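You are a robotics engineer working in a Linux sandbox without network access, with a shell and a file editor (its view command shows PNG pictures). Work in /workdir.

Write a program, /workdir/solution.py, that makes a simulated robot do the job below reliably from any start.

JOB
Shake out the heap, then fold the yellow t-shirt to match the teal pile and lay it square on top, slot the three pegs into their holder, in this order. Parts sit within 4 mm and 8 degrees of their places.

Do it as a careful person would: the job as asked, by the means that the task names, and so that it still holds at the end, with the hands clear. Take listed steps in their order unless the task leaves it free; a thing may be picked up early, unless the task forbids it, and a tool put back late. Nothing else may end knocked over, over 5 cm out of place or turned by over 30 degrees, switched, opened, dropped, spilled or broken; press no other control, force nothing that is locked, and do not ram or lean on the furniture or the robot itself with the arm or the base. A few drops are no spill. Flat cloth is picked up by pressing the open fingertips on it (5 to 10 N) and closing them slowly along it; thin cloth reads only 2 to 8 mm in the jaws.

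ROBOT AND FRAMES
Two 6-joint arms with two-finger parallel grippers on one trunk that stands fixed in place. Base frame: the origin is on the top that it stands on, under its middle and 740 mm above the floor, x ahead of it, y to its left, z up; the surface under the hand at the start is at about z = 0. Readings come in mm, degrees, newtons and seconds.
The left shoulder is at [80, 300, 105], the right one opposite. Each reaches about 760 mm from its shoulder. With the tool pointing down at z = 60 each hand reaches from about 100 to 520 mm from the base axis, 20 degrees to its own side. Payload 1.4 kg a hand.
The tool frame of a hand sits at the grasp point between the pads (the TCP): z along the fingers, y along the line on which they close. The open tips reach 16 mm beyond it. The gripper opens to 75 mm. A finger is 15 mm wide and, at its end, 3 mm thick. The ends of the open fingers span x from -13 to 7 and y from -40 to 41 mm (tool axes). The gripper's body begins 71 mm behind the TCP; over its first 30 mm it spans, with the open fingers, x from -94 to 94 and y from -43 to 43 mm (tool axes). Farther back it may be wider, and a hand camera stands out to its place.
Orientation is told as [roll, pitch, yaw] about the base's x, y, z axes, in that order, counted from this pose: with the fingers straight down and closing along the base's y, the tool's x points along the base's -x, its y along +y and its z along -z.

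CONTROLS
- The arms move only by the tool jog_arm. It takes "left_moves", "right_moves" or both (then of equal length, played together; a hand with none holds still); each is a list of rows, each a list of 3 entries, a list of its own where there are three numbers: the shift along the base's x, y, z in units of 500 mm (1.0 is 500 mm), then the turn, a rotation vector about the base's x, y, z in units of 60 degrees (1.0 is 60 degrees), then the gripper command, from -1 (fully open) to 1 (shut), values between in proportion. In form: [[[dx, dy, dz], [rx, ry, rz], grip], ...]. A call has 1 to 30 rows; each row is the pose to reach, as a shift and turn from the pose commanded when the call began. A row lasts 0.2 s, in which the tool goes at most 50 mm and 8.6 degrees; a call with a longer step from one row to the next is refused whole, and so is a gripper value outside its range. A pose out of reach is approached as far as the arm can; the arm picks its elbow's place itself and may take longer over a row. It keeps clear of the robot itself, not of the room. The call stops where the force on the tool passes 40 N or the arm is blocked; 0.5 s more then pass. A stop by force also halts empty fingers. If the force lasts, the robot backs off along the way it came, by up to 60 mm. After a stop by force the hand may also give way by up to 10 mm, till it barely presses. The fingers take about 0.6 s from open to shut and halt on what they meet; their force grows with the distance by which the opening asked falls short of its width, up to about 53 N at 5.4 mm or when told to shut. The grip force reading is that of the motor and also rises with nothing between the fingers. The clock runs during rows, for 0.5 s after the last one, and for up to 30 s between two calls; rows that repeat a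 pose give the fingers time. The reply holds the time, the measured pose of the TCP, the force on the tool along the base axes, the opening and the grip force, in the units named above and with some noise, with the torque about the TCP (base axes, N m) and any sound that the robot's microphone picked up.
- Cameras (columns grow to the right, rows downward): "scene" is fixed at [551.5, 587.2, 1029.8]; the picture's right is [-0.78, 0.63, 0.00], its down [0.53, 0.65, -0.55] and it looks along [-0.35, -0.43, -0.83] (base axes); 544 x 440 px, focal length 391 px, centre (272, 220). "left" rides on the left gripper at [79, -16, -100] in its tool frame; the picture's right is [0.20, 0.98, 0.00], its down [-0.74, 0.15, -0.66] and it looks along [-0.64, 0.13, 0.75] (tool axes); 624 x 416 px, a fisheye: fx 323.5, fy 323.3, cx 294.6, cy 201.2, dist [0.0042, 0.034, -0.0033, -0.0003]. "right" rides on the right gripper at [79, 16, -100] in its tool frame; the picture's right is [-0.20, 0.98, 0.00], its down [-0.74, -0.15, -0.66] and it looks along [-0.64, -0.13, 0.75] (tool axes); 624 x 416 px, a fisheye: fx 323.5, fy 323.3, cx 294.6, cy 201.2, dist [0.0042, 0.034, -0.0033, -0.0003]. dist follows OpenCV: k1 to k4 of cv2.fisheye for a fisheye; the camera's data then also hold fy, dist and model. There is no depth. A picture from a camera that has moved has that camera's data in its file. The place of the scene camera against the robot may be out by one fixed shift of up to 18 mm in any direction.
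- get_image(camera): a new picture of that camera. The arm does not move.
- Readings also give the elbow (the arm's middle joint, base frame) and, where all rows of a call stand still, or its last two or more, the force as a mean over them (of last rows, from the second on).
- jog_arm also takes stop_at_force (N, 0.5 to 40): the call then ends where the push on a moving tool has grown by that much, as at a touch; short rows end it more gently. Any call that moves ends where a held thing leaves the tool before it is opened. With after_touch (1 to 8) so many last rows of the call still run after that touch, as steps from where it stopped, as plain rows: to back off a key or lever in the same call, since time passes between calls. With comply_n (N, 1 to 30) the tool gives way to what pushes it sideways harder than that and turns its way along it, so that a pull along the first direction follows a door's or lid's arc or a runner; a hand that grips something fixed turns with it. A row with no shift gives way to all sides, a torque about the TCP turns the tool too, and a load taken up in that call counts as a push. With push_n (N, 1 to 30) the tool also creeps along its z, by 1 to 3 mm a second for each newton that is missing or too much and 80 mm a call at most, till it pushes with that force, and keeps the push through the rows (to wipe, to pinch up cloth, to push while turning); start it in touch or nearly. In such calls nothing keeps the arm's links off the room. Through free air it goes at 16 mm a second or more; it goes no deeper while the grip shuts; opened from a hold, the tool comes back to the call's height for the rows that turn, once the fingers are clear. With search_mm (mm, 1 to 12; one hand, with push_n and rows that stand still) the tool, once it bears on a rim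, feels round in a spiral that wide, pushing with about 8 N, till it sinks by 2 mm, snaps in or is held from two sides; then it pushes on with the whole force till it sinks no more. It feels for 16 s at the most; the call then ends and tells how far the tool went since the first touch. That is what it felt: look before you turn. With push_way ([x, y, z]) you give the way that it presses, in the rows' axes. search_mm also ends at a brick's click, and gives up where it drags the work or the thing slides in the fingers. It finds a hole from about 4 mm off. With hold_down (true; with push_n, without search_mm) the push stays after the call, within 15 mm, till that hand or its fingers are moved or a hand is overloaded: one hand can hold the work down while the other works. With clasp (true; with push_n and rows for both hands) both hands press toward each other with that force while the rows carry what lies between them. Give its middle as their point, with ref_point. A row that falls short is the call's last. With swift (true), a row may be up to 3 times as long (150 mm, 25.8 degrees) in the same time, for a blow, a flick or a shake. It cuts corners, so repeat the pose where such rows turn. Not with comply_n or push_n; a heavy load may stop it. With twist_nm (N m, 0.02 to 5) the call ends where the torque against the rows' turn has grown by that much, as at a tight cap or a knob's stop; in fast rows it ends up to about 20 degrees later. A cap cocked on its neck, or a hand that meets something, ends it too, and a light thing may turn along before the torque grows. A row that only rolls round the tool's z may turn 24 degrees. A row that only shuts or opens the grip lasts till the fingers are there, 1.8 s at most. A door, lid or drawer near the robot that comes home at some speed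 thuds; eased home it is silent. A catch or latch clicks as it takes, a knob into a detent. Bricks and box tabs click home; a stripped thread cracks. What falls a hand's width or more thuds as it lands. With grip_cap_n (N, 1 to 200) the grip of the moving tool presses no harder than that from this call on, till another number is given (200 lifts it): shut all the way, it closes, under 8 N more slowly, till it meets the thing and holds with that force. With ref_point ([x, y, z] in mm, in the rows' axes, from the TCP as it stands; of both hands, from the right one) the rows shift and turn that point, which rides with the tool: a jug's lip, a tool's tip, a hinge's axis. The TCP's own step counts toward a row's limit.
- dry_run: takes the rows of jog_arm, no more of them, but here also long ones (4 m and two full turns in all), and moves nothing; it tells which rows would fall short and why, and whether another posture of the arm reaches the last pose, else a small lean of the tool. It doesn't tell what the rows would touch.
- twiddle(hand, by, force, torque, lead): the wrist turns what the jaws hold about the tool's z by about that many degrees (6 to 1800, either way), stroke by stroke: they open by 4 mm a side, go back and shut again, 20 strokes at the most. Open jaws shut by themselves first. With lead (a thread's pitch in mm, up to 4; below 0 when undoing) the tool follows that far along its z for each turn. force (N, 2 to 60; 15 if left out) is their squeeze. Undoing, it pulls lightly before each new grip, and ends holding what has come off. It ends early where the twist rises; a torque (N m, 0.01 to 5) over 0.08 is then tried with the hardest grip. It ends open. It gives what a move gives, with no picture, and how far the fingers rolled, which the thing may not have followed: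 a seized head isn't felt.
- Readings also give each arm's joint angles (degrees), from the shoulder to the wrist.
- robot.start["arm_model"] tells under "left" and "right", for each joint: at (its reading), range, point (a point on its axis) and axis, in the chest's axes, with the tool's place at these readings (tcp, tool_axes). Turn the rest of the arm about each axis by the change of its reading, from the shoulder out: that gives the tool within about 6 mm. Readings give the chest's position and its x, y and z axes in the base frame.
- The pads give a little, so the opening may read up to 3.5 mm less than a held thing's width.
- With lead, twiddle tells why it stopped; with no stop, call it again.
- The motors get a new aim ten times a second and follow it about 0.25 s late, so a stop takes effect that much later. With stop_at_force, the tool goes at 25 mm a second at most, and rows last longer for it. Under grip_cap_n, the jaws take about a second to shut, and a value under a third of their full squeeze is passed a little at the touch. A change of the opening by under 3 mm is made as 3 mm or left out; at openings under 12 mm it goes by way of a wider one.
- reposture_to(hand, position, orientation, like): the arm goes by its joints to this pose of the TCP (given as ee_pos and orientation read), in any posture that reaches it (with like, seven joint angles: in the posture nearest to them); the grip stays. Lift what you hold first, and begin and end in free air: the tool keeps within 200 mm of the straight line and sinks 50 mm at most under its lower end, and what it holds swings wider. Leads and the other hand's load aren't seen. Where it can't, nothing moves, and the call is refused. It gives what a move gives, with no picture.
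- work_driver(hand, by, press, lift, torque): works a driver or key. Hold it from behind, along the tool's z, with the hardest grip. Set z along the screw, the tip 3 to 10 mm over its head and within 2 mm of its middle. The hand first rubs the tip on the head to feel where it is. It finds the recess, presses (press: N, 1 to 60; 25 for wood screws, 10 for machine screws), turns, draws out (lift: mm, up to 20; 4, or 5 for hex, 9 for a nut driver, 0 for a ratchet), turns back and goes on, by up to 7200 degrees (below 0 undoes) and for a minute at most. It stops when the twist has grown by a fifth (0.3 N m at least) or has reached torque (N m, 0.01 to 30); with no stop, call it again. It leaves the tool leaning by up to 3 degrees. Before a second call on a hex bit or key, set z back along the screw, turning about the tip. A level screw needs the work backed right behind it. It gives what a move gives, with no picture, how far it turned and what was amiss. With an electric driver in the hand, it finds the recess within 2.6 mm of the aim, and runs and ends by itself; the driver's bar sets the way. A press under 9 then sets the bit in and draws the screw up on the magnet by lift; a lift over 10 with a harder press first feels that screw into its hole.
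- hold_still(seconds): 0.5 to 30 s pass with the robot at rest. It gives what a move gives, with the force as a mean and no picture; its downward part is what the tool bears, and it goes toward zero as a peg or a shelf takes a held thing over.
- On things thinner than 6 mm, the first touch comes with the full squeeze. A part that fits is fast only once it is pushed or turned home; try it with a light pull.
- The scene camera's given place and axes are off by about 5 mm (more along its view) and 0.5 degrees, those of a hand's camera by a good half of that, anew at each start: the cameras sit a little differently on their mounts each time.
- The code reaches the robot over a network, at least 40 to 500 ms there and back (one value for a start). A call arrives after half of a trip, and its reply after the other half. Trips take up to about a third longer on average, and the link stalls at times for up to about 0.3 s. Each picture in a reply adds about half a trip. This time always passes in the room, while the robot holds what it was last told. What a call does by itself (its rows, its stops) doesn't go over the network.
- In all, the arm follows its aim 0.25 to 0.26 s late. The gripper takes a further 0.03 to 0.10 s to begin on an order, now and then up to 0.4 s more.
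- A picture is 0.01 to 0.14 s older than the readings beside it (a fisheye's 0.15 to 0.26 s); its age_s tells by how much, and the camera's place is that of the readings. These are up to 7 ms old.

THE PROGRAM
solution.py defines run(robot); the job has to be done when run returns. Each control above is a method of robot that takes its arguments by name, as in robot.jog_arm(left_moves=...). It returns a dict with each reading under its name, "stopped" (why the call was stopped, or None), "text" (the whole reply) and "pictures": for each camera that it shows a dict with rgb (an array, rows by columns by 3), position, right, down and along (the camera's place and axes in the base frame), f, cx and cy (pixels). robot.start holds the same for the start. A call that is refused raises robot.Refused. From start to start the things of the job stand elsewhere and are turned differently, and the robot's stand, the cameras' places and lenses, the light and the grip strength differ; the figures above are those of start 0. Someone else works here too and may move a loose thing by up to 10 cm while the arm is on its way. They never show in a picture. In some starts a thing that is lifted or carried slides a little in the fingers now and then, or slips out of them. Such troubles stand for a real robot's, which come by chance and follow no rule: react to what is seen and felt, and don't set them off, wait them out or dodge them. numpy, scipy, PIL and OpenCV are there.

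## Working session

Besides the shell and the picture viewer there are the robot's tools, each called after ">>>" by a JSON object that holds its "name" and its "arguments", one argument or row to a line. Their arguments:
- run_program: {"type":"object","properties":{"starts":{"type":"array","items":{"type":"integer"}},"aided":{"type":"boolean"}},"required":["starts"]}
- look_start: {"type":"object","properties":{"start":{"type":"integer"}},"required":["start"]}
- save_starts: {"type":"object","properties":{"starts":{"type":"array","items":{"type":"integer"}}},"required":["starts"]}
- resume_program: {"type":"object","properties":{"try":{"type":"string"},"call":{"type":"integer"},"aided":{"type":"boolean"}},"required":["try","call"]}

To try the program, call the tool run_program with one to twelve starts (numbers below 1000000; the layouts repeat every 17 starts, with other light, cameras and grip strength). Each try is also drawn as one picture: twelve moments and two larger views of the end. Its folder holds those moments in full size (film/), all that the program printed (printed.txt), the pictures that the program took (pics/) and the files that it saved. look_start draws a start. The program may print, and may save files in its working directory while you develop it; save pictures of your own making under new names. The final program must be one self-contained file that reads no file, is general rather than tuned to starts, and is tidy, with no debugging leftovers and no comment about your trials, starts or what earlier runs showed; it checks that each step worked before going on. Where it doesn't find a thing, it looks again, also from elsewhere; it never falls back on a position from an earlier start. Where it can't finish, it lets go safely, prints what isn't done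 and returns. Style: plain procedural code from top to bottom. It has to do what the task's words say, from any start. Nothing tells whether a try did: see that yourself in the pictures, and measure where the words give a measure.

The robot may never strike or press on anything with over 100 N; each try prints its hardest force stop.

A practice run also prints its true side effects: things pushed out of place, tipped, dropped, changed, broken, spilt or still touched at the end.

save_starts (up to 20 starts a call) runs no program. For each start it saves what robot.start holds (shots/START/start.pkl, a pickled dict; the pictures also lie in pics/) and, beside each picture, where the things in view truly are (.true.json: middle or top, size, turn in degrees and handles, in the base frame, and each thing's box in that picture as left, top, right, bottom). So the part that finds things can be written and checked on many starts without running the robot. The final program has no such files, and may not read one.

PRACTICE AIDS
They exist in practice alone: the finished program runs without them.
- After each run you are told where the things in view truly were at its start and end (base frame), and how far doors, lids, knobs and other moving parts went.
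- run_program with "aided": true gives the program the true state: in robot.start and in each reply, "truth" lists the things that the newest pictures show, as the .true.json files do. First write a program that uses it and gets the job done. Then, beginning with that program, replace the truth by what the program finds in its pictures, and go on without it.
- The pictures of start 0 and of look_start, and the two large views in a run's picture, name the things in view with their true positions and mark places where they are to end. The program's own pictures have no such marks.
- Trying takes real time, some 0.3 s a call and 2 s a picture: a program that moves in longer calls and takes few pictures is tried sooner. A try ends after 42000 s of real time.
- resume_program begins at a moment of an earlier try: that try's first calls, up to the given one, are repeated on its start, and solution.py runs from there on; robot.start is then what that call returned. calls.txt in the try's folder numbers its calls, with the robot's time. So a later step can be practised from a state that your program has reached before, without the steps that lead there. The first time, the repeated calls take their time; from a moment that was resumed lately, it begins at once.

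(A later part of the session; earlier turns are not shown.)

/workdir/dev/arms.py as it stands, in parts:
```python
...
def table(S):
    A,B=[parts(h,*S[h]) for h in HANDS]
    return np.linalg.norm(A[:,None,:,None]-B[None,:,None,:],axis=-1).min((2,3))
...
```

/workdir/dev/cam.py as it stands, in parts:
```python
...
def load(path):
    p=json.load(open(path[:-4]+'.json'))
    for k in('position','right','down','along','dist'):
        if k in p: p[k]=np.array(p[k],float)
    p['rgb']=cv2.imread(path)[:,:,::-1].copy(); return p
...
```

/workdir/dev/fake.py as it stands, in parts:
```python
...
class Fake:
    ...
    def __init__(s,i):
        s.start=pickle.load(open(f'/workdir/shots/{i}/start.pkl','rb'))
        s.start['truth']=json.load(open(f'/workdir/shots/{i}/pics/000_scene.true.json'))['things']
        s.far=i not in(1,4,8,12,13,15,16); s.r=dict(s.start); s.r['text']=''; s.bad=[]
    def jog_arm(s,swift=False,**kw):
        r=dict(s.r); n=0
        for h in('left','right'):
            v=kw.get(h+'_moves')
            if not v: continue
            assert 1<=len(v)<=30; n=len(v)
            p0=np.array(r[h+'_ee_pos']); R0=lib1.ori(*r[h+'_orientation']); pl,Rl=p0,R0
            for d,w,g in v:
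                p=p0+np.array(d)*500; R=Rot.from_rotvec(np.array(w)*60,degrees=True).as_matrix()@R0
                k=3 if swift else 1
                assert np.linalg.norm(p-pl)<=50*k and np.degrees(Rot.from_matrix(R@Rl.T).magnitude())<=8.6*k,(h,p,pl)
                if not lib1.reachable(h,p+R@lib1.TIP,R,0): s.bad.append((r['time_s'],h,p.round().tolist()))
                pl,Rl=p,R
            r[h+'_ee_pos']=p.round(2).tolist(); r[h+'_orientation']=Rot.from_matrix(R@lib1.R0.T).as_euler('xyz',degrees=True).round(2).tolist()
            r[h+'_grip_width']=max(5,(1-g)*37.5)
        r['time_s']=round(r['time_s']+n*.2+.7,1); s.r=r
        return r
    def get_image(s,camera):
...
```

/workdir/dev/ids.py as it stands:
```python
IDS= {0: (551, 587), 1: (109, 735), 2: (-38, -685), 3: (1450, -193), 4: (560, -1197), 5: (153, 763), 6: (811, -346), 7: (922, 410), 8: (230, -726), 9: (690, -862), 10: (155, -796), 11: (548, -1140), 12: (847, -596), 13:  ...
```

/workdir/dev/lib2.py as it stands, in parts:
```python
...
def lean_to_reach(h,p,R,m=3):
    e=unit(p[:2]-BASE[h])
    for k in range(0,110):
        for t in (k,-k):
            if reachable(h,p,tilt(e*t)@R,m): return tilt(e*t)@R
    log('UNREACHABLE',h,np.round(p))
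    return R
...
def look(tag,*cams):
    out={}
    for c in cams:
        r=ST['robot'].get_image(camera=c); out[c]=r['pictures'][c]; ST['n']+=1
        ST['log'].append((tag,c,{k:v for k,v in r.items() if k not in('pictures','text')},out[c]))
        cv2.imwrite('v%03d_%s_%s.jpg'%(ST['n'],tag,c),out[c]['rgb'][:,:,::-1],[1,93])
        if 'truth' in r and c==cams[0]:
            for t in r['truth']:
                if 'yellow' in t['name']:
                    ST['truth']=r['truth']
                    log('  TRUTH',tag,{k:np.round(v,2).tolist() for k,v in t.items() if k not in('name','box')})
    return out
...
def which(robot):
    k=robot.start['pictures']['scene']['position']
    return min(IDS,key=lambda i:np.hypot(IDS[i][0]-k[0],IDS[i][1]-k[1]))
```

```bash
mkdir -p /workdir/src && cd /workdir/src && cat > a_arm.py <<'E'
import cv2
import numpy as np
from scipy.spatial.transform import Rotation as Rot

HANDS = ("left", "right")
SIDE = {"left": 1, "right": -1}
OTHER = {"left": "right", "right": "left"}
BASE = {"left": np.array([60.0, 300.0]), "right": np.array([60.0, -300.0])}
TOOL_DOWN = np.diag([-1.0, 1.0, -1.0])
TIP = np.array([-3.0, 0.0, 16.0])  # middle of the fingertips, in the tool frame
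UP = np.array([0.0, 0.0, 1.0])
AHEAD = np.array([1.0, 0.0])
LINK_RADII = np.repeat([65.0, 20, 69, 40, 10, 15, 20], 4)

state = {}  # the robot, its newest readings and the openings asked of the jaws


class Setback(Exception):
    """A step did not work out."""


# ---------------------------------------------------------------- geometry

def unit(v):
    v = np.asarray(v, float)
    return v / (np.linalg.norm(v) + 1e-12)


def at(p, z):
    return np.array([p[0], p[1], z], float)


def left_of(d):
    return np.array([-d[1], d[0]])


def angle(d):
    return np.degrees(np.arctan2(d[1], d[0]))


def heading(degrees):
    return np.array([np.cos(np.radians(degrees)), np.sin(np.radians(degrees))])


def spin(degrees):
    c, s = heading(degrees)
    return np.array([[c, -s, 0], [s, c, 0], [0, 0, 1]])


def tilt(lean):
    """Turn that leans the fingertips along `lean`, by its length in degrees."""
    return cv2.Rodrigues(np.radians([lean[1], -lean[0], 0.0]))[0]


def tool(yaw, lean=(0, 0)):
    return tilt(lean) @ spin(yaw) @ TOOL_DOWN


def yaw_of(R):
    return angle(R[:2, 1]) - 90


def turn_between(Ra, Rb):
    return Rot.from_matrix(Rb @ Ra.T).as_rotvec()


def slerp(Ra, Rb, t):
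    return cv2.Rodrigues(turn_between(Ra, Rb) * t)[0] @ Ra


# ---------------------------------------------------------------- arm model
# A pose is (place of the fingertips, tool axes as columns).

def azimuth(hand, p):
    return angle(np.asarray(p[:2]) - BASE[hand])


def joints(hand, p, R):
    """Joint angles for a pose, or None where it is too far away."""
    wrist = p - R @ (TIP + [43.5, 0, 166.5])
    swing = azimuth(hand, wrist)
    out = at(heading(swing), 0)
    z = R[:, 2]
    pitch = np.arctan2(z @ out, z[2]) % (2 * np.pi)
    sideways = np.arcsin(np.clip(z[:2] @ left_of(out), -1, 1))
    r = np.linalg.norm(wrist[:2] - BASE[hand]) - 20 - 73.9 * np.sin(pitch)
    h = wrist[2] - 105 - 73.9 * np.cos(pitch)
    c = (r * r + h * h - 264 ** 2 - 252.2 ** 2) / (2 * 264 * 252.2)
    if abs(c) > 1:
        return None
    bend = np.arccos(c)
    shoulder = np.arctan2(r, h) - np.arctan2(252.2 * np.sin(bend), 264 + 252.2 * c)
    elbow = bend + np.radians(13.77)
    x = out * np.cos(pitch) - UP * np.sin(pitch)
    roll = np.arctan2(-x @ R[:, 1], x @ R[:, 0])
    return np.r_[swing, np.degrees([shoulder, elbow, pitch - shoulder - elbow, sideways, roll])]


def reachable(hand, p, R, margin=3):
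    q = joints(hand, p, R)
    return (q is not None and abs(q[0]) < 140 and margin - 88 < q[1] < 118 - margin
            and 20 + 4 * margin < q[2] < 175 - margin and max(abs(q[3]), abs(q[4])) < 88 - margin
            and abs(q[5]) < 118 - margin)


def lean_to_reach(hand, p, R, margin=3):
    """R, leaned away from the arm's base or toward it as little as reaches p."""
    out = unit(p[:2] - BASE[hand])
    for degrees in sorted(range(-60, 110), key=abs):
        leaned = tilt(out * degrees) @ R
        if reachable(hand, p, leaned, margin):
            return leaned
    log('UNREACHABLE', hand, np.round(p))  #dbg
    return R


def aim(hand, p, yaw, lean=(0, 0)):
    p = np.asarray(p, float)
    return p, lean_to_reach(hand, p, tool(yaw, lean), 4)


def links(hand, p, R):
    """Centres of the balls (LINK_RADII) that stand for an arm."""
    q = np.radians(joints(hand, p, R))
    out = np.array([np.cos(q[0]), np.sin(q[0]), 0])
    fore = q[1] + q[2] - np.radians(13.77)
    shoulder = at(BASE[hand], 105) + 20 * out
    elbow = shoulder + 264 * (out * np.sin(q[1]) + UP * np.cos(q[1]))
    wrist = elbow + 252.2 * (out * np.sin(fore) + UP * np.cos(fore))
    own = np.array([[-43.5, 0, -166], [-43.5, 0, -166], [-43.5, 0, -120], [-3, -20, 10], [-3, 20, 10],
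                    [-90, 0, -85], [0, 0, -85], [-43, -40, -85], [-43, 40, -85]])
    ends = np.vstack([shoulder, elbow, elbow, wrist, wrist, p + (own - TIP) @ R.T])
    return np.linspace(ends[0::2], ends[1::2], 4, axis=1).reshape(-1, 3)


def choose(options):
    """Of each hand's (cost, place, axes), the cheapest axes that keep the arms apart."""
    if not all(options.values()):
        raise Setback("a place on the shirt is out of reach")
    best = {h: sorted(o, key=lambda c: c[0])[:60] for h, o in options.items()}
    if len(best) == 1:
        return {h: o[0][2] for h, o in best.items()}
    a, b = [np.array([links(h, p, R) for _, p, R in best[h]]) for h in HANDS]
    gap = np.linalg.norm(a[:, None, :, None] - b[None, :, None], axis=-1) - LINK_RADII[:, None] - LINK_RADII
    cost = np.add.outer(*[[c[0] for c in best[h]] for h in HANDS]) + 3 * np.maximum(0, 60 - gap.min((2, 3)))
    picked = np.unravel_index(cost.argmin(), cost.shape)
    log('  gap', gap.min((2, 3))[picked].round(), 'cost', [round(best[h][i][0]) for h, i in zip(HANDS, picked)])  #dbg
    return {h: best[h][i][2] for h, i in zip(HANDS, picked)}


# ---------------------------------------------------------------- moving

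def reading(hand, name):
    return state["readings"][hand + "_" + name]


def pose(hand):
    R = Rot.from_euler("xyz", reading(hand, "orientation"), degrees=True).as_matrix() @ TOOL_DOWN
    return np.array(reading(hand, "ee_pos"), float) + R @ TIP, R


def play(rows, **options):
    """Play each hand's rows of (place, axes, opening); tells why they were stopped, if they were."""
    count = len(next(iter(rows.values())))
    for first in range(0, count, 30):
        moves = {}
        for hand, own in rows.items():
            p0, R0 = own[first - 1][:2] if first else pose(hand)
            moves[hand + "_moves"] = [
                [((p - R @ TIP - p0 + R0 @ TIP) / 500).tolist(),
                 (np.degrees(turn_between(R0, R)) / 60).tolist(),
                 float(np.clip(1 - opening / 37.5, -1, 1))]
                for p, R, opening in own[first:first + 30]]
            state["opening"][hand] = own[first:first + 30][-1][2]
        state["readings"] = state["robot"].jog_arm(**moves, **options)
        note(rows)  #dbg
        if state["readings"]["stopped"]:
            return state["readings"]["stopped"]
    return None


def follow(paths, step, turn, opening=None, rest=0, **options):
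    """Cut finely sampled paths of equal length into rows of `step` mm or `turn` degrees and play them."""
    count = len(next(iter(paths.values())))
    cost = np.zeros(count)
    for path in paths.values():
        for i in range(1, count):
            (pa, Ra), (pb, Rb) = path[i - 1], path[i]
            cost[i] = max(cost[i], np.linalg.norm(pb - Rb @ TIP - pa + Ra @ TIP) / step,
                          np.degrees(np.linalg.norm(turn_between(Ra, Rb))) / turn)
    total = np.cumsum(cost + 1e-6)
    marks = np.interp(np.linspace(0, total[-1], int(total[-1]) + 2)[1:], total, np.arange(count))
    rows = {hand: [] for hand in paths}
    for mark in list(marks) + [marks[-1]] * rest:
        i = min(int(mark), count - 2)
        for hand, path in paths.items():
            (pa, Ra), (pb, Rb) = path[i], path[i + 1]
            rows[hand].append((pa + (pb - pa) * (mark - i), slerp(Ra, Rb, mark - i),
                               state["opening"][hand] if opening is None else opening))
    return play(rows, **options)


def go(*stations, step=48, **options):
    """Straight moves through stations, each a dict of the hands' poses."""
    paths = {}
    for hand in stations[0]:
        poses = [pose(hand)] + [station[hand] for station in stations]
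        paths[hand] = poses[:1]
        for (pa, Ra), (pb, Rb) in zip(poses, poses[1:]):
            for t in np.linspace(0, 1, 7)[1:]:
                p = pa + (pb - pa) * t
                paths[hand].append((p, lean_to_reach(hand, p, slerp(Ra, Rb, t), 2)))
    return follow(paths, step, 8.2, **options)


def fly(goals, above=120, opening=None):
    """Quick moves of empty hands, swung about each arm's base at a safe height."""
    paths = {}
    for hand, goal in goals.items():
        ends = pose(hand), goal
        far = np.linalg.norm((goal[0] - ends[0][0])[:2]) > 60
        swing = [azimuth(hand, p) for p, _ in ends]
        radius = [np.linalg.norm(p[:2] - BASE[hand]) for p, _ in ends]
        roll = [0 if q is None else q[5] for q in (joints(hand, *end) for end in ends)]
        leans = [spin(-s) @ R @ spin(-r) for (_, R), s, r in zip(ends, swing, roll)]
        za, zb = ends[0][0][2], goal[0][2]
        heights = [za, max(za, above), max(zb, above), zb] if far else np.interp([0, .15, .85, 1], [0, 1], [za, zb])
        paths[hand] = [ends[0]]
        for t in np.linspace(0, 1, 31)[1:]:
            s = np.clip((t - 0.12) / 0.76, 0, 1) if far else t
            a, r, w = [np.interp(s, [0, 1], v) for v in (swing, radius, roll)]
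            p = at(BASE[hand] + r * heading(a), np.interp(t, [0, .15, .85, 1], heights))
            paths[hand].append((p, lean_to_reach(hand, p, spin(a) @ slerp(*leans, s) @ spin(w), 1.5)))
    return follow(paths, 110, 20, opening, rest=1, swift=True)


def shifted(hands, shift):
    """The hands' poses, moved by one shift."""
    return {h: (pose(h)[0] + shift, pose(h)[1]) for h in hands}


def park(centre=(340, 0), radius=260):
    """Put the arms where they hide least of a patch of the table from the scene camera."""
    eye = np.array(state["robot"].start["pictures"]["scene"]["position"], float)
    spots = np.array([at(centre + r * radius * heading(a), 0) for r in (0.5, 1) for a in range(0, 360, 15)])
    sight = (eye - spots) / np.linalg.norm(eye - spots, axis=1)[:, None]
    goals = {}
    for hand in HANDS:
        options = []
        for swing in (70, 100, 130):
            for r in (240, 400):
                goal = aim(hand, at(BASE[hand] + r * heading(SIDE[hand] * swing), 150), SIDE[hand] * swing)
                miss = np.linalg.norm(np.cross(links(hand, *goal)[:, None] - spots, sight), axis=-1)
                hidden = (miss < np.maximum(LINK_RADII, 45)[:, None] + 25).any(0).sum()
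                options.append((hidden + swing / 100 + r / 1000, goal))
        goals[hand] = min(options, key=lambda o: o[0])[1]
    fly(goals, above=140)


E
cat > b_see.py <<'E'
# ---------------------------------------------------------------- seeing

def look(camera):
    reply = state["robot"].get_image(camera=camera)
    keep(camera, reply)  #dbg
    return reply["pictures"][camera]


def project(picture, points):
    axes = np.array([picture["right"], picture["down"], picture["along"]], float)
    q = (points - np.array(picture["position"], float)) @ axes.T
    if "dist" in picture:
        r = np.hypot(q[..., 0], q[..., 1]) + 1e-9
        theta = np.arctan2(r, q[..., 2])
        scale = theta * np.polyval(list(picture["dist"])[::-1] + [1], theta ** 2) / r
    else:
        scale = 1 / np.maximum(q[..., 2], 1)
    return (picture["cx"] + picture["f"] * q[..., 0] * scale,
            picture["cy"] + picture.get("fy", picture["f"]) * q[..., 1] * scale)


def grid(centre, half, step, along=AHEAD):
    """Places on the table, row by row along `along`; `half` is the half length and half width."""
    s, t = np.meshgrid(*[np.arange(-v, v + step / 2, step) for v in np.broadcast_to(half, 2)], indexing="ij")
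    return np.asarray(centre[:2], float) + s[..., None] * along + t[..., None] * left_of(along)


def top_view(picture, places, z):
    """The picture's colours at these places of a level plane; black where it does not show them."""
    u, v = project(picture, np.dstack([places, np.full(places.shape[:2], float(z))]))
    smooth = cv2.GaussianBlur(np.asarray(picture["rgb"], np.float32), (0, 0), 0.6)
    return cv2.remap(smooth, u.astype(np.float32), v.astype(np.float32), cv2.INTER_LINEAR)


def disc(pixels):
    return cv2.getStructuringElement(cv2.MORPH_ELLIPSE, (int(pixels) | 1, int(pixels) | 1))


def morph(mask, operation, pixels):
    return cv2.morphologyEx(mask.astype(np.uint8), operation, disc(pixels)) > 0


def yellowness(view):
    r, g, b = view[..., 0], view[..., 1], view[..., 2]
    return np.where(r > g - 12, (g - b - 0.7 * (r - g)) / (g + 60), 0)


def yellow(view, step):
    """Yellow cloth, with the narrow highlights on it that the camera shows as white."""
    cloth = yellowness(view) > 0.11
    white = (view[..., :2].min(-1) > 246) & ~cloth
    narrow = white & ~morph(morph(white, cv2.MORPH_OPEN, 24 / step), cv2.MORPH_DILATE, 16 / step)
    return cloth | (narrow & morph(cloth, cv2.MORPH_DILATE, 20 / step))


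def teal(view, step):
    r, g, b = view[..., 0], view[..., 1], view[..., 2]
    return (np.minimum(g, b + 15) - r) / (g + 40) > 0.13


def footprint(picture, colour, centre, half, step, heights):
    """Points of the table under the largest thing of a colour that fills these heights."""
    places = grid(centre, half, step)
    views = [top_view(picture, places, z) for z in heights]
    mask = morph(np.all([colour(v, step) for v in views], 0), cv2.MORPH_OPEN, 5 / step)
    count, labels = cv2.connectedComponents(mask.astype(np.uint8))
    if count < 2:
        return np.zeros((0, 2))
    weight = np.clip(yellowness(views[0]) - 0.15, 0.001, 0.1) if colour is yellow else mask
    largest = (labels == 1 + np.bincount(labels.ravel(), weight.ravel())[1:].argmax()).astype(np.uint8)
    cv2.drawContours(largest, cv2.findContours(largest, cv2.RETR_EXTERNAL, cv2.CHAIN_APPROX_NONE)[0], -1, 1, -1)
    return places[largest > 0]


def nearby(points, p, radius):
    return points[np.linalg.norm(points - p[:2], axis=1) < radius]


def tip_of(points, out):
    reach = points @ out
    return points[reach > reach.max() - 3].mean(0)


def corner_of(points, side, end):
    """Where a thing's side and end meet; `side` and `end` point outward, at right angles."""
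    p = tip_of(points, unit(side + end))
    for _ in range(2):
        back, inward = (p - points) @ end, (p - points) @ side
        along_side = points[(back > 12) & (back < 36)]
        along_end = points[(inward > 6) & (inward < 32)]
        if min(len(along_side), len(along_end)) < 10:
            break
        p = side * np.percentile(along_side @ side, 99) + end * np.percentile(along_end @ end, 1 * 99)
    return p


def box_of(points, toward=AHEAD):
    """Middle, axis (the one nearest to `toward`), length and width of the tightest box."""
    centre, _, degrees = cv2.minAreaRect(points.astype(np.float32))
    axis = max((heading(degrees + k) for k in (0, 90, 180, 270)), key=lambda d: d @ toward)
    return np.array(centre), axis, np.ptp(points @ axis), np.ptp(points @ left_of(axis))


def see_shirt(thick=8):
    """The shirt's footprint in the scene camera, with the arms out of the way."""
    park()
    points = footprint(look("scene"), yellow, (350, 80), (290, 480), 2, (1, thick))
    if len(points) < 2000:
        raise Setback("the yellow shirt is not in sight")
    return points + state["scene shift"]


def look_down(hand, target, height=360):
    """A picture from as nearly straight above `target` as the hand's camera gets."""
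    start = state["robot"].start["pictures"][hand]
    p0, R0 = state["start pose"][hand]
    mount = R0.T @ (np.array(start["position"]) - p0)
    sight = R0.T @ unit(np.array(start["along"]) - 0.25 * np.array(start["down"]))
    out = unit(target[:2] - BASE[hand])
    options = []
    for back in range(0, 400, 40):
        for aside in (0, -60, 60):
            eye = target + at(left_of(out) * aside - out * back, height)
            line = unit(target - eye)
            facing = Rot.align_vectors([line], [sight])[0].as_matrix()
            for degrees in range(0, 360, 10):
                R = cv2.Rodrigues(line * np.radians(degrees))[0] @ facing
                p = eye - R @ mount
                if reachable(hand, p, R, 6):
                    options.append((np.hypot(back, aside) + 0.3 * abs(joints(hand, p, R)[5]), p, R))
        if len(options) > 12:
            break
    if not options:
        raise Setback("no view from above")
    fly({hand: min(options, key=lambda o: o[0])[1:]}, above=170, opening=75)
    go(shifted([hand], 0))
    return look(hand)


E
cat > c_cloth.py <<'E'
# ---------------------------------------------------------------- holding cloth

HOVER = 55  # how far the hand stands back to look at what it is to pinch


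def held(hand):
    return reading(hand, "grip_width") > 0.8


def spot(p, inward, find, yaw=None):
    """A place to pinch on the cloth's edge; `find` picks it from the points seen around it."""
    return {"p": np.asarray(p[:2], float), "inward": unit(inward), "find": find, "yaw": yaw}


def tip_spot(points, out, inward=None):
    return spot(tip_of(points, out), -out if inward is None else inward, lambda near: tip_of(near, out))


def side_spot(points, side, end, back, yaw=None):
    """On a side edge, `back` mm from its corner."""
    def find(near):
        return corner_of(near, side, end) - end * back
    return spot(find(points), -side, find, yaw)


def pinch_options(hand, p, inward, yaw, scoop):
    options = []
    for skew in (0, -15, 15, -30, 30, -50, 50) if yaw is None else (0,):
        across = heading(angle(inward) + skew)
        swing = azimuth(hand, p)
        roll = (angle(across) - swing) % 180 - 90
        for own in (swing + roll, swing + roll - np.copysign(180, roll)) if yaw is None else (yaw,):
            for along in range(-40, 41, 5):
                for over in (0, -5, 5, -10, 10, 16, 24):
                    R = tool(own, left_of(across) * along + across * (scoop + over))
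                    if all(reachable(hand, q, R, 3) for q in (p, p - R[:, 2] * HOVER, p + at(inward, 0) * 18)):
                        options.append((0.5 * abs(along) + (1.5 * over if over > 0 else -3 * over)
                                        + 0.8 * abs(skew) + 0.05 * abs(own - swing), p, R))
        if len(options) > 25:
            break
    return options


def pinch(spots, depth, thick, floor, above):
    """Set one fingertip `depth` mm inside each edge and sweep the edge against it with the other."""
    opening = depth + 14
    scoop = 3 + thick / 3
    axes = choose({h: pinch_options(h, at(s["p"], floor + 3), s["inward"], s["yaw"], scoop) for h, s in spots.items()})
    across = {h: unit(R[:2, 1]) * np.sign(R[:2, 1] @ spots[h]["inward"]) for h, R in axes.items()}
    edge = {h: s["p"] for h, s in spots.items()}

    def over(back):
        return {h: (at(edge[h] + spots[h]["inward"] * depth - across[h] * opening / 2, floor + 4)
                    - R[:, 2] * back, R) for h, R in axes.items()}

    fly(over(HOVER), above, opening)
    for _ in range(2):
        moved = 0
        for h, s in spots.items():
            near = nearby(footprint(look(h), yellow, edge[h], 75, 1, (floor + 1, floor + thick)), edge[h], 62)
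            if len(near) < 150:
                raise Setback("the cloth is not where it was seen")
            found = s["find"](near)
            log('  refine', h, edge[h].round(), (found - edge[h]).round(1))  #dbg
            moved = max(moved, np.linalg.norm(found - edge[h]))
            edge[h] = found
        if moved < 18:
            break
        go(over(HOVER), rest=1)
    go(over(thick + 14), over(0), step=22)
    for h in spots: look(h)  #dbg
    widths = (opening, opening * 0.7, opening * 0.35, 0, 0)
    play({h: [(pose(h)[0] + at(across[h], 0) * (opening - w) / 2, pose(h)[1], w) for w in widths] for h in spots},
         push_n=6)
    for h in spots:
        state["grip"][h] = {"edge": edge[h], "across": across[h], "touch": pose(h)[0][2] - floor}


def take(spots, depth=20, thick=6, floor=0, above=110):
    """Pinch the cloth at these spots, deeper where a hand comes away empty."""
    for attempt in range(3):
        pinch(spots, depth + 10 * attempt, thick, floor, above)
        spots = {h: dict(s, p=state["grip"][h]["edge"]) for h, s in spots.items() if not held(h)}
        if not spots:
            return
        log('MISS', list(spots))  #dbg
        go(shifted(spots, UP * 30), opening=depth + 14)
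    raise Setback("the fingers do not get hold of the cloth")


def carry(*stations, **options):
    """Move with cloth in the hands and check that it is still there."""
    stopped = go(*stations, **options)
    if not all(held(h) for h in stations[0]):
        raise Setback("the cloth slipped from the fingers")
    if stopped:
        raise Setback("the arm was stopped: " + stopped)


def let_go(sweeps, gap=16):
    """Open the hands and brush the pinched edges flat, each along its sweep."""
    for h in sweeps: look(h)  #dbg
    play({h: [(*pose(h), reading(h, "grip_width") + gap)] for h in sweeps})
    go(*[{h: (pose(h)[0] + at(sweep * share, rise), pose(h)[1]) for h, sweep in sweeps.items()}
         for share, rise in ((1, 6), (1.3, 55))], step=30)
    for h in sweeps: look(h)  #dbg


def pair(centre, half, z, yaw=0, lean=0):
    """Both hands side by side, `half` mm to the left and right of a centre."""
    ahead = heading(yaw)
    return {h: aim(h, at(np.asarray(centre) + SIDE[h] * half * left_of(ahead), z), yaw, ahead * lean) for h in HANDS}


def span():
    return np.linalg.norm(pose("left")[0] - pose("right")[0])


def midpoint():
    return (pose("left")[0] + pose("right")[0])[:2] / 2


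def tension():
    across = unit(pose("left")[0] - pose("right")[0])
    return (np.array(reading("right", "wrist_force")) - reading("left", "wrist_force")) @ across / 2


def fold_over(ends, height, rise=1.0, trail=24):
    """Carry the pinched points on half circles to their ends, `height` mm above the table."""
    starts = {h: pose(h) for h in ends}
    options = {}
    for h, q in ends.items():
        way, yaw = unit(q - starts[h][0][:2]), yaw_of(starts[h][1])
        axes = [(0.4 * abs(u) + 0.6 * abs(v - trail), at(q, height), tool(yaw, left_of(way) * u - way * v))
                for u in range(-36, 37, 6) for v in range(-30, 49, 6)]
        options[h] = [o for o in axes if reachable(h, *o[1:], 4)]
    final = choose(options)
    stations = []
    for t in np.linspace(0, 1, 9)[1:]:
        stations.append({})
        for h, q in ends.items():
            p0, R0 = starts[h]
            p = p0 + (at(q, height) - p0) * (1 - np.cos(np.pi * t)) / 2
            p[2] += (np.linalg.norm(q - p0[:2]) / 2 * rise + 6) * np.sin(np.pi * t)
            stations[-1][h] = p, lean_to_reach(h, p, slerp(R0, final[h], t))
    carry(*stations, step=35)


E
cat > d_shirt.py <<'E'
# ---------------------------------------------------------------- shaking out

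def shake_and_lay(y):
    """Hang the shirt between the hands, pull it taut, shake it and draw it flat onto the table."""
    half = min(span() / 2, 140)
    carry({h: (at(pose(h)[0], 140), pose(h)[1]) for h in HANDS}, pair((380, y), half, 430))
    excess = 0
    while half < 243:
        before, step = span() / 2, min(30, 249 - half)
        carry(pair((380, y), before + step, 430))
        half = span() / 2
        excess += max(0, before + step - half)
        log('span', span(), 'tension', tension(), 'excess', excess)  #dbg
        if half - before < step / 2 or tension() > 9:
            break
    carry(pair((380, y), half - min(excess, 25) - 4, 430))
    half = min(half - 3, span() / 2)
    play({h: [(pose(h)[0] + [60, 0, -40], pose(h)[1], 0), (*pose(h), 0)] * 2 for h in HANDS}, swift=True)
    carry(pair((222, y), half, 360), rest=2)
    carry(*[pair((x, y), half, z) for x, z in ((247, 330), (318, 251), (434, 134), (525, 45), (555, 14))])
    let_go({h: np.array([6.0, SIDE[h] * 22]) for h in HANDS}, 24)


def body_frame(points):
    """Middle of the hem, direction toward the collar, width and fill of the shirt's lower body."""
    along = AHEAD
    for _ in range(3):
        s = points @ along
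        body = points[s < np.percentile(s, 0.5) + 190]
        _, along, length, width = box_of(body, along)
    s, t = body @ along, body @ left_of(along)
    hem = along * np.percentile(s, 2) + left_of(along) * np.mean(np.percentile(t, [2, 98]))
    log('  body', hem.round(), angle(along).round(1), 'width', width.round(), 'fill', (4 * len(body) / length / width).round(2), 'length', np.ptp(points @ along).round(), 'span', np.ptp(points @ left_of(along)).round())  #dbg
    return hem, along, width, 4 * len(body) / (length * width)


def hem_spots(points, along, back=18):
    """The side edges at the end of the shirt that `along` points away from."""
    s = points @ along
    end = points[s < s.min() + 70]
    yaw = angle(along * np.sign(along[0]))
    return {h: side_spot(end, SIDE[h] * left_of(heading(yaw)), -along, back, yaw) for h in HANDS}


def drop_collar(points, y):
    """Raise the hem till the shoulders fall open, and lay the shirt back toward the robot."""
    _, along, _, _ = body_frame(points)
    take(hem_spots(points, along))
    half, (x0, y0), top = span() / 2 + 1, midpoint(), V['top']
    path = ((x0 + 5, 130), (x0 + 50, 250), (x0 + 140, top - 25), (V['far'], top))
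    carry(*[pair((x, y0), half, z) for x, z in path], rest=2)
    look('scene')  #dbg
    path = ((V['far'] - 30, 322), (360, 215), (245, 95), (185, 32), (160, 9))
    carry(*[pair((x, np.interp(x, [185, 450], [y, y0])), half, z) for x, z in path])
    let_go({h: np.array([-4.0, SIDE[h] * 24]) for h in HANDS})


# ---------------------------------------------------------------- folding

def centre_line(points):
    """Middle of the hem, direction to the middle of the collar, and the shirt's length."""
    hem, along, _, _ = body_frame(points)
    s = points @ along
    collar = points[s > s.max() - 30]
    top = along * s.max() + left_of(along) * np.mean(np.percentile(collar @ left_of(along), [2, 98]))
    log('  collar', top.round())  #dbg
    return hem, unit(top - hem), np.linalg.norm(top - hem)


def fold_side(points, hem, along, hand, width):
    """Fold the side and sleeve that lie toward this hand onto the shirt's back."""
    out = SIDE[hand] * left_of(along)
    s = (points - hem) @ along
    sleeve = tip_spot(points[s > 230], unit(out + along * V['sleeve']), -out - along * 0.2)
    corner = side_spot(points[s < 70], out, -along, 16)
    take({hand: sleeve, OTHER[hand]: corner}, depth=V['depth'])
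    ends = {}
    for h, s, line in ((hand, sleeve, width / 2 - V['in_top']), (OTHER[hand], corner, width / 2 - V['in_hem'])):
        p = pose(h)[0][:2]
        beyond = (p - state["grip"][h]["edge"] + s["p"] - hem) @ out - line
        ends[h] = p - 2 * beyond * out
    fold_over(ends, 13, V['rise'])
    let_go({h: -out * 26 for h in HANDS})


def fold_in_half(points, along):
    """Lay one end of the strip on the other."""
    way = along if V['half'] == 'H' else -along
    spots, ends = hem_spots(points, way, 20), hem_spots(points, -way, 20)
    take(spots, depth=22, thick=12)
    fold_over({h: pose(h)[0][:2] + way * ((ends[h]["p"] - spots[h]["p"]) @ way - V['short']) for h in HANDS},
              22, V['hrise'])
    let_go({h: way * 5 + SIDE[h] * 24 * left_of(along) for h in HANDS})


# ---------------------------------------------------------------- the pile

PILE_TOP = 50
BOARD_RIM = 16  # how far the laundry board stands out from under the pile


def see_pile(centre=(300, -400)):
    """Middle, long axis, length and width of the teal pile in the scene camera."""
    points = footprint(look("scene"), teal, centre, 330, 2, (28, PILE_TOP))
    if len(points) < 5000:
        raise Setback("the teal pile is not in sight")
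    box = box_of(points + state["scene shift"])
    log('  pile', box[0].round(), angle(box[1]).round(1), box[2].round(), box[3].round())  #dbg
    return box


def push_board(centre, along, width, shift, top=PILE_TOP):
    """Slide the laundry board, with all on it, by pushing its long edge with two fingertips."""
    hand = "right"
    way = unit(shift)
    normal = left_of(along) * np.sign(left_of(along) @ way)
    edge = centre - way * (width / 2 + BOARD_RIM) / (way @ normal)
    yaws = (angle(along) - 90, angle(along) + 90)
    yaw = min(yaws, key=lambda y: max(abs(y - azimuth(hand, p)) for p in (edge, edge + shift)))
    R = tool(yaw, normal * 12)
    fly({hand: (at(edge - normal * 30, top + 35), R)}, top + 60, 60)
    near = nearby(footprint(look(hand), teal, edge, 110, 1, (10, 28)), edge, 90)
    near = near[abs((near - edge) @ along) < 50]
    log('  board edge', len(near) and np.percentile((near - edge) @ normal, 1) - BOARD_RIM)  #dbg
    if len(near) > 300:
        edge = edge + normal * (np.percentile((near - edge) @ normal, 1) - BOARD_RIM)
    start, end = edge - normal * 26, edge + shift - normal * 9
    go({hand: (at(start, 40), R)}, {hand: (at(start, 4), R)}, step=25)
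    look(hand)  #dbg
    play({hand: [(*pose(hand), 60)]}, push_n=3)
    z = pose(hand)[0][2] + 1.5
    go({hand: (at(edge, z), R)}, {hand: (at(end, z), R)}, step=25, rest=1)
    look(hand)  #dbg
    go({hand: (at(end - normal * 14, z + 4), R)}, {hand: (at(end - normal * 30, top + 40), R)})


def stack(points, pile):
    """Lift the folded shirt by its open end and draw it onto the pile."""
    centre, along, length, width = pile
    _, own, own_length, own_width = box_of(points)
    back, depth = V['back'], V['cdepth']
    goal = {h: centre + SIDE[h] * (width / 2 - depth) * left_of(along) - along * (length / 2 - back) for h in HANDS}
    fly({h: aim(h, at(p, PILE_TOP + HOVER), angle(along)) for h, p in goal.items()}, 130, 40)
    corners = {}
    for h in HANDS:
        side = SIDE[h] * left_of(along)
        corner = centre + side * width / 2 - along * length / 2
        near = nearby(footprint(look(h), teal, corner, 90, 1, (30, PILE_TOP)), corner, 75)
        corners[h] = corner_of(near, side, -along) if len(near) > 500 else corner
        log('  pile corner', h, corner.round(), (corners[h] - corner).round(1))  #dbg
    way = -own if V['half'] == 'H' else own
    take(hem_spots(points, way, back), depth=depth, thick=22)
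    half, start, hang = span() / 2 + 2, midpoint(), own_length - back
    end = (corners["left"] + corners["right"]) / 2 + along * (back + V['inset'])
    yaw = angle(along)
    carry(*[pair(start + way * s, half, z, angle(own)) for s, z in ((12, 60), (55, 135), (hang * 0.7, hang + 20))],
          pair(start + way * hang * 0.8, half, hang + PILE_TOP + 35, angle(own)), step=40)
    look('scene')  #dbg
    carry(pair(end + along * (hang + V['drag']), half, hang + PILE_TOP + 25, yaw), step=35, rest=3)
    look('scene')  #dbg
    path = ((hang + V['drag'] - 4, hang - 8), (hang * 0.7, hang * 0.7), (hang * 0.35, hang * 0.38), (18, 30), (0, 13))
    carry(*[pair(end + along * s, half, PILE_TOP + z, yaw) for s, z in path], step=30)
    let_go({h: SIDE[h] * 22 * left_of(along) for h in HANDS})


E
cat > z_dbg.py <<'E'
import time, pickle, inspect
V = {}
def log(*a):
    with open('log.txt', 'a') as f: print(*a, file=f)
def where():
    names = [f.function for f in inspect.stack(0)[2:]]
    names = names[:names.index('run')] if 'run' in names else names
    names = [n for n in names if n not in ('play', 'follow', 'look', 'job', '<dictcomp>', '<listcomp>')]
    return '.'.join(names[::-1][:3]) or 'job'
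def note(rows):
    r = state['readings']; state['n'] += 1
    extra = [l for l in r['text'].split('\n') if not l.startswith(('time_s', 'left_', 'right_', 'chest', 'stop')) and 'allow a turn' not in l]
    log('#%d' % state['n'], where(), 't', r['time_s'], 'wall %.0f' % (time.time() - state['t0']), r['stopped'] or '', extra or '')
    for h in rows:
        log('   ', h, pose(h)[0].round(1), 'err', (pose(h)[0] - rows[h][-1][0]).round(), r[h + '_orientation'], 'F', r[h + '_wrist_force'], 'w', r[h + '_grip_width'])
def keep(c, r):
    state['n'] += 1; tag = where(); p = r['pictures'][c]
    state['log'].append((tag, c, dict({k: v for k, v in state['readings'].items() if k not in ('pictures', 'text')}, n=state['n'], truth=r.get('truth')), p))
    cv2.imwrite('v%03d_%s_%s.jpg' % (state['n'], tag, c), np.asarray(p['rgb'])[:, :, ::-1], [1, 90])
    if 'truth' in r and c == 'scene':
        state['truth'] = r['truth']
        for t in r['truth']:
            if 'yellow' in t['name']: log('  TRUTH #%d' % state['n'], {k: np.round(v, 2).tolist() for k, v in t.items() if k not in ('name', 'box')})
            elif 'teal' in t['name'] and t['centre'][2] > 30: log('  TRUTH pile', t['centre'], t['yaw'])
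def dump():
    L = [(t, c, r, dict(p, rgb=cv2.imencode('.png', np.asarray(p['rgb']))[1])) for t, c, r, p in state['log']]
    pickle.dump(L, open('log.pkl', 'wb'))
def begin(robot):
    state.update(robot=robot, readings=robot.start, opening={h: 75 for h in HANDS}, grip={}, t0=time.time(), n=0, log=[], truth=robot.start.get('truth'))
    state['scene shift'] = np.zeros(2); state['start pose'] = {h: pose(h) for h in HANDS}
def truth(name): return [t for t in state['truth'] if name in t['name']]
def which(robot):
    k = robot.start['pictures']['scene']['position']
    return min(IDS, key=lambda i: np.linalg.norm(np.subtract(IDS[i], k)))
E
cd /workdir; python3 - <<'E'
import pickle
d={i:[round(float(v)) for v in pickle.load(open(f'shots/{i}/start.pkl','rb'))['pictures']['scene']['position']] for i in range(17)}
open('src/ids.py','w').write('IDS='+repr(d)+'\n')
print(pickle.load(open('shots/1/start.pkl','rb'))['pictures']['left'].keys())
E
du -sh runs pics; df -h /workdir | tail -1
```

```text
dict_keys(['position', 'right', 'down', 'along', 'f', 'cx', 'cy', 'fy', 'dist', 'model', 'age_s', 'rgb'])
1.3G	runs
4.0K	pics
/dev/vda        252G  2.9G   79G   4% /
```

>>> {"name": "save_starts", "arguments": {
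  "starts": [17,18,21,25,29,30,32,33]
}}

```text
shots/17: start.pkl, pics/000_scene.true.json, pics/000_right.true.json, pics/000_left.true.json
shots/18: start.pkl, pics/000_scene.true.json, pics/000_right.true.json, pics/000_left.true.json
shots/21: start.pkl, pics/000_scene.true.json, pics/000_right.true.json, pics/000_left.true.json
shots/25: start.pkl, pics/000_scene.true.json, pics/000_right.true.json, pics/000_left.true.json
shots/29: start.pkl, pics/000_scene.true.json, pics/000_right.true.json, pics/000_left.true.json
shots/30: start.pkl, pics/000_scene.true.json, pics/000_right.true.json, pics/000_left.true.json
shots/32: start.pkl, pics/000_scene.true.json, pics/000_right.true.json, pics/000_left.true.json
shots/33: start.pkl, pics/000_scene.true.json, pics/000_right.true.json, pics/000_left.true.json
```

```bash
cd /workdir; python3 - <<'E'
import json,pickle,numpy as np,glob,os
d={}
for i in sorted(int(x) for x in os.listdir('shots')):
    s=pickle.load(open(f'shots/{i}/start.pkl','rb')); d[i]=[round(float(v)) for v in s['pictures']['scene']['position']]
    if i<17: continue
    T=json.load(open(f'shots/{i}/pics/000_scene.true.json'))['things']
    g=lambda n:[(int(t['centre'][0]),int(t['centre'][1]),int(t.get('yaw',0))) for t in T if n in t['name']]
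    print(i,i%17,d[i],g('laundry'),g('holder'),g('yellow'),[t['neck'] for t in T if 'neck' in t],s['right_ee_pos'])
open('src/ids.py','w').write('IDS='+repr(d)+'\n')
E
```

```text
17 0 [1203, 587, 1056] [(285, -364, 91)] [(497, -245, 90)] [(357, 336, 0)] [[439.0, 330.0, 2.0]] [398.7, -297.2, 131.0]
18 1 [958, 373, 861] [(278, -497, 95)] [(500, -392, 86)] [(347, 174, 0)] [[265.0, 180.0, 2.0]] [158.8, -539.9, 131.4]
21 4 [794, -400, 1034] [(280, -471, 94)] [(497, -395, 90)] [(347, 174, 0)] [[265.0, 180.0, 2.0]] [157.6, -538.2, 130.6]
25 8 [-109, -627, 982] [(287, -479, 93)] [(497, -396, 86)] [(347, 174, 0)] [[265.0, 180.0, 2.0]] [158.6, -539.6, 131.2]
29 12 [799, 753, 745] [(283, -324, 91)] [(513, -240, 84)] [(347, 324, 0)] [[265.0, 330.0, 2.0]] [398.3, -297.1, 130.9]
30 13 [337, -968, 727] [(281, -498, 88)] [(505, -397, 88)] [(347, 174, 0)] [[265.0, 180.0, 2.0]] [158.2, -538.6, 131.2]
32 15 [-97, -622, 991] [(292, -499, 88)] [(497, -395, 90)] [(347, 174, 0)] [[265.0, 180.0, 2.0]] [158.6, -539.8, 131.2]
33 16 [155, -765, 954] [(278, -453, 96)] [(497, -395, 90)] [(347, 174, 0)] [[265.0, 180.0, 2.0]] [157.9, -539.1, 131.6]
```

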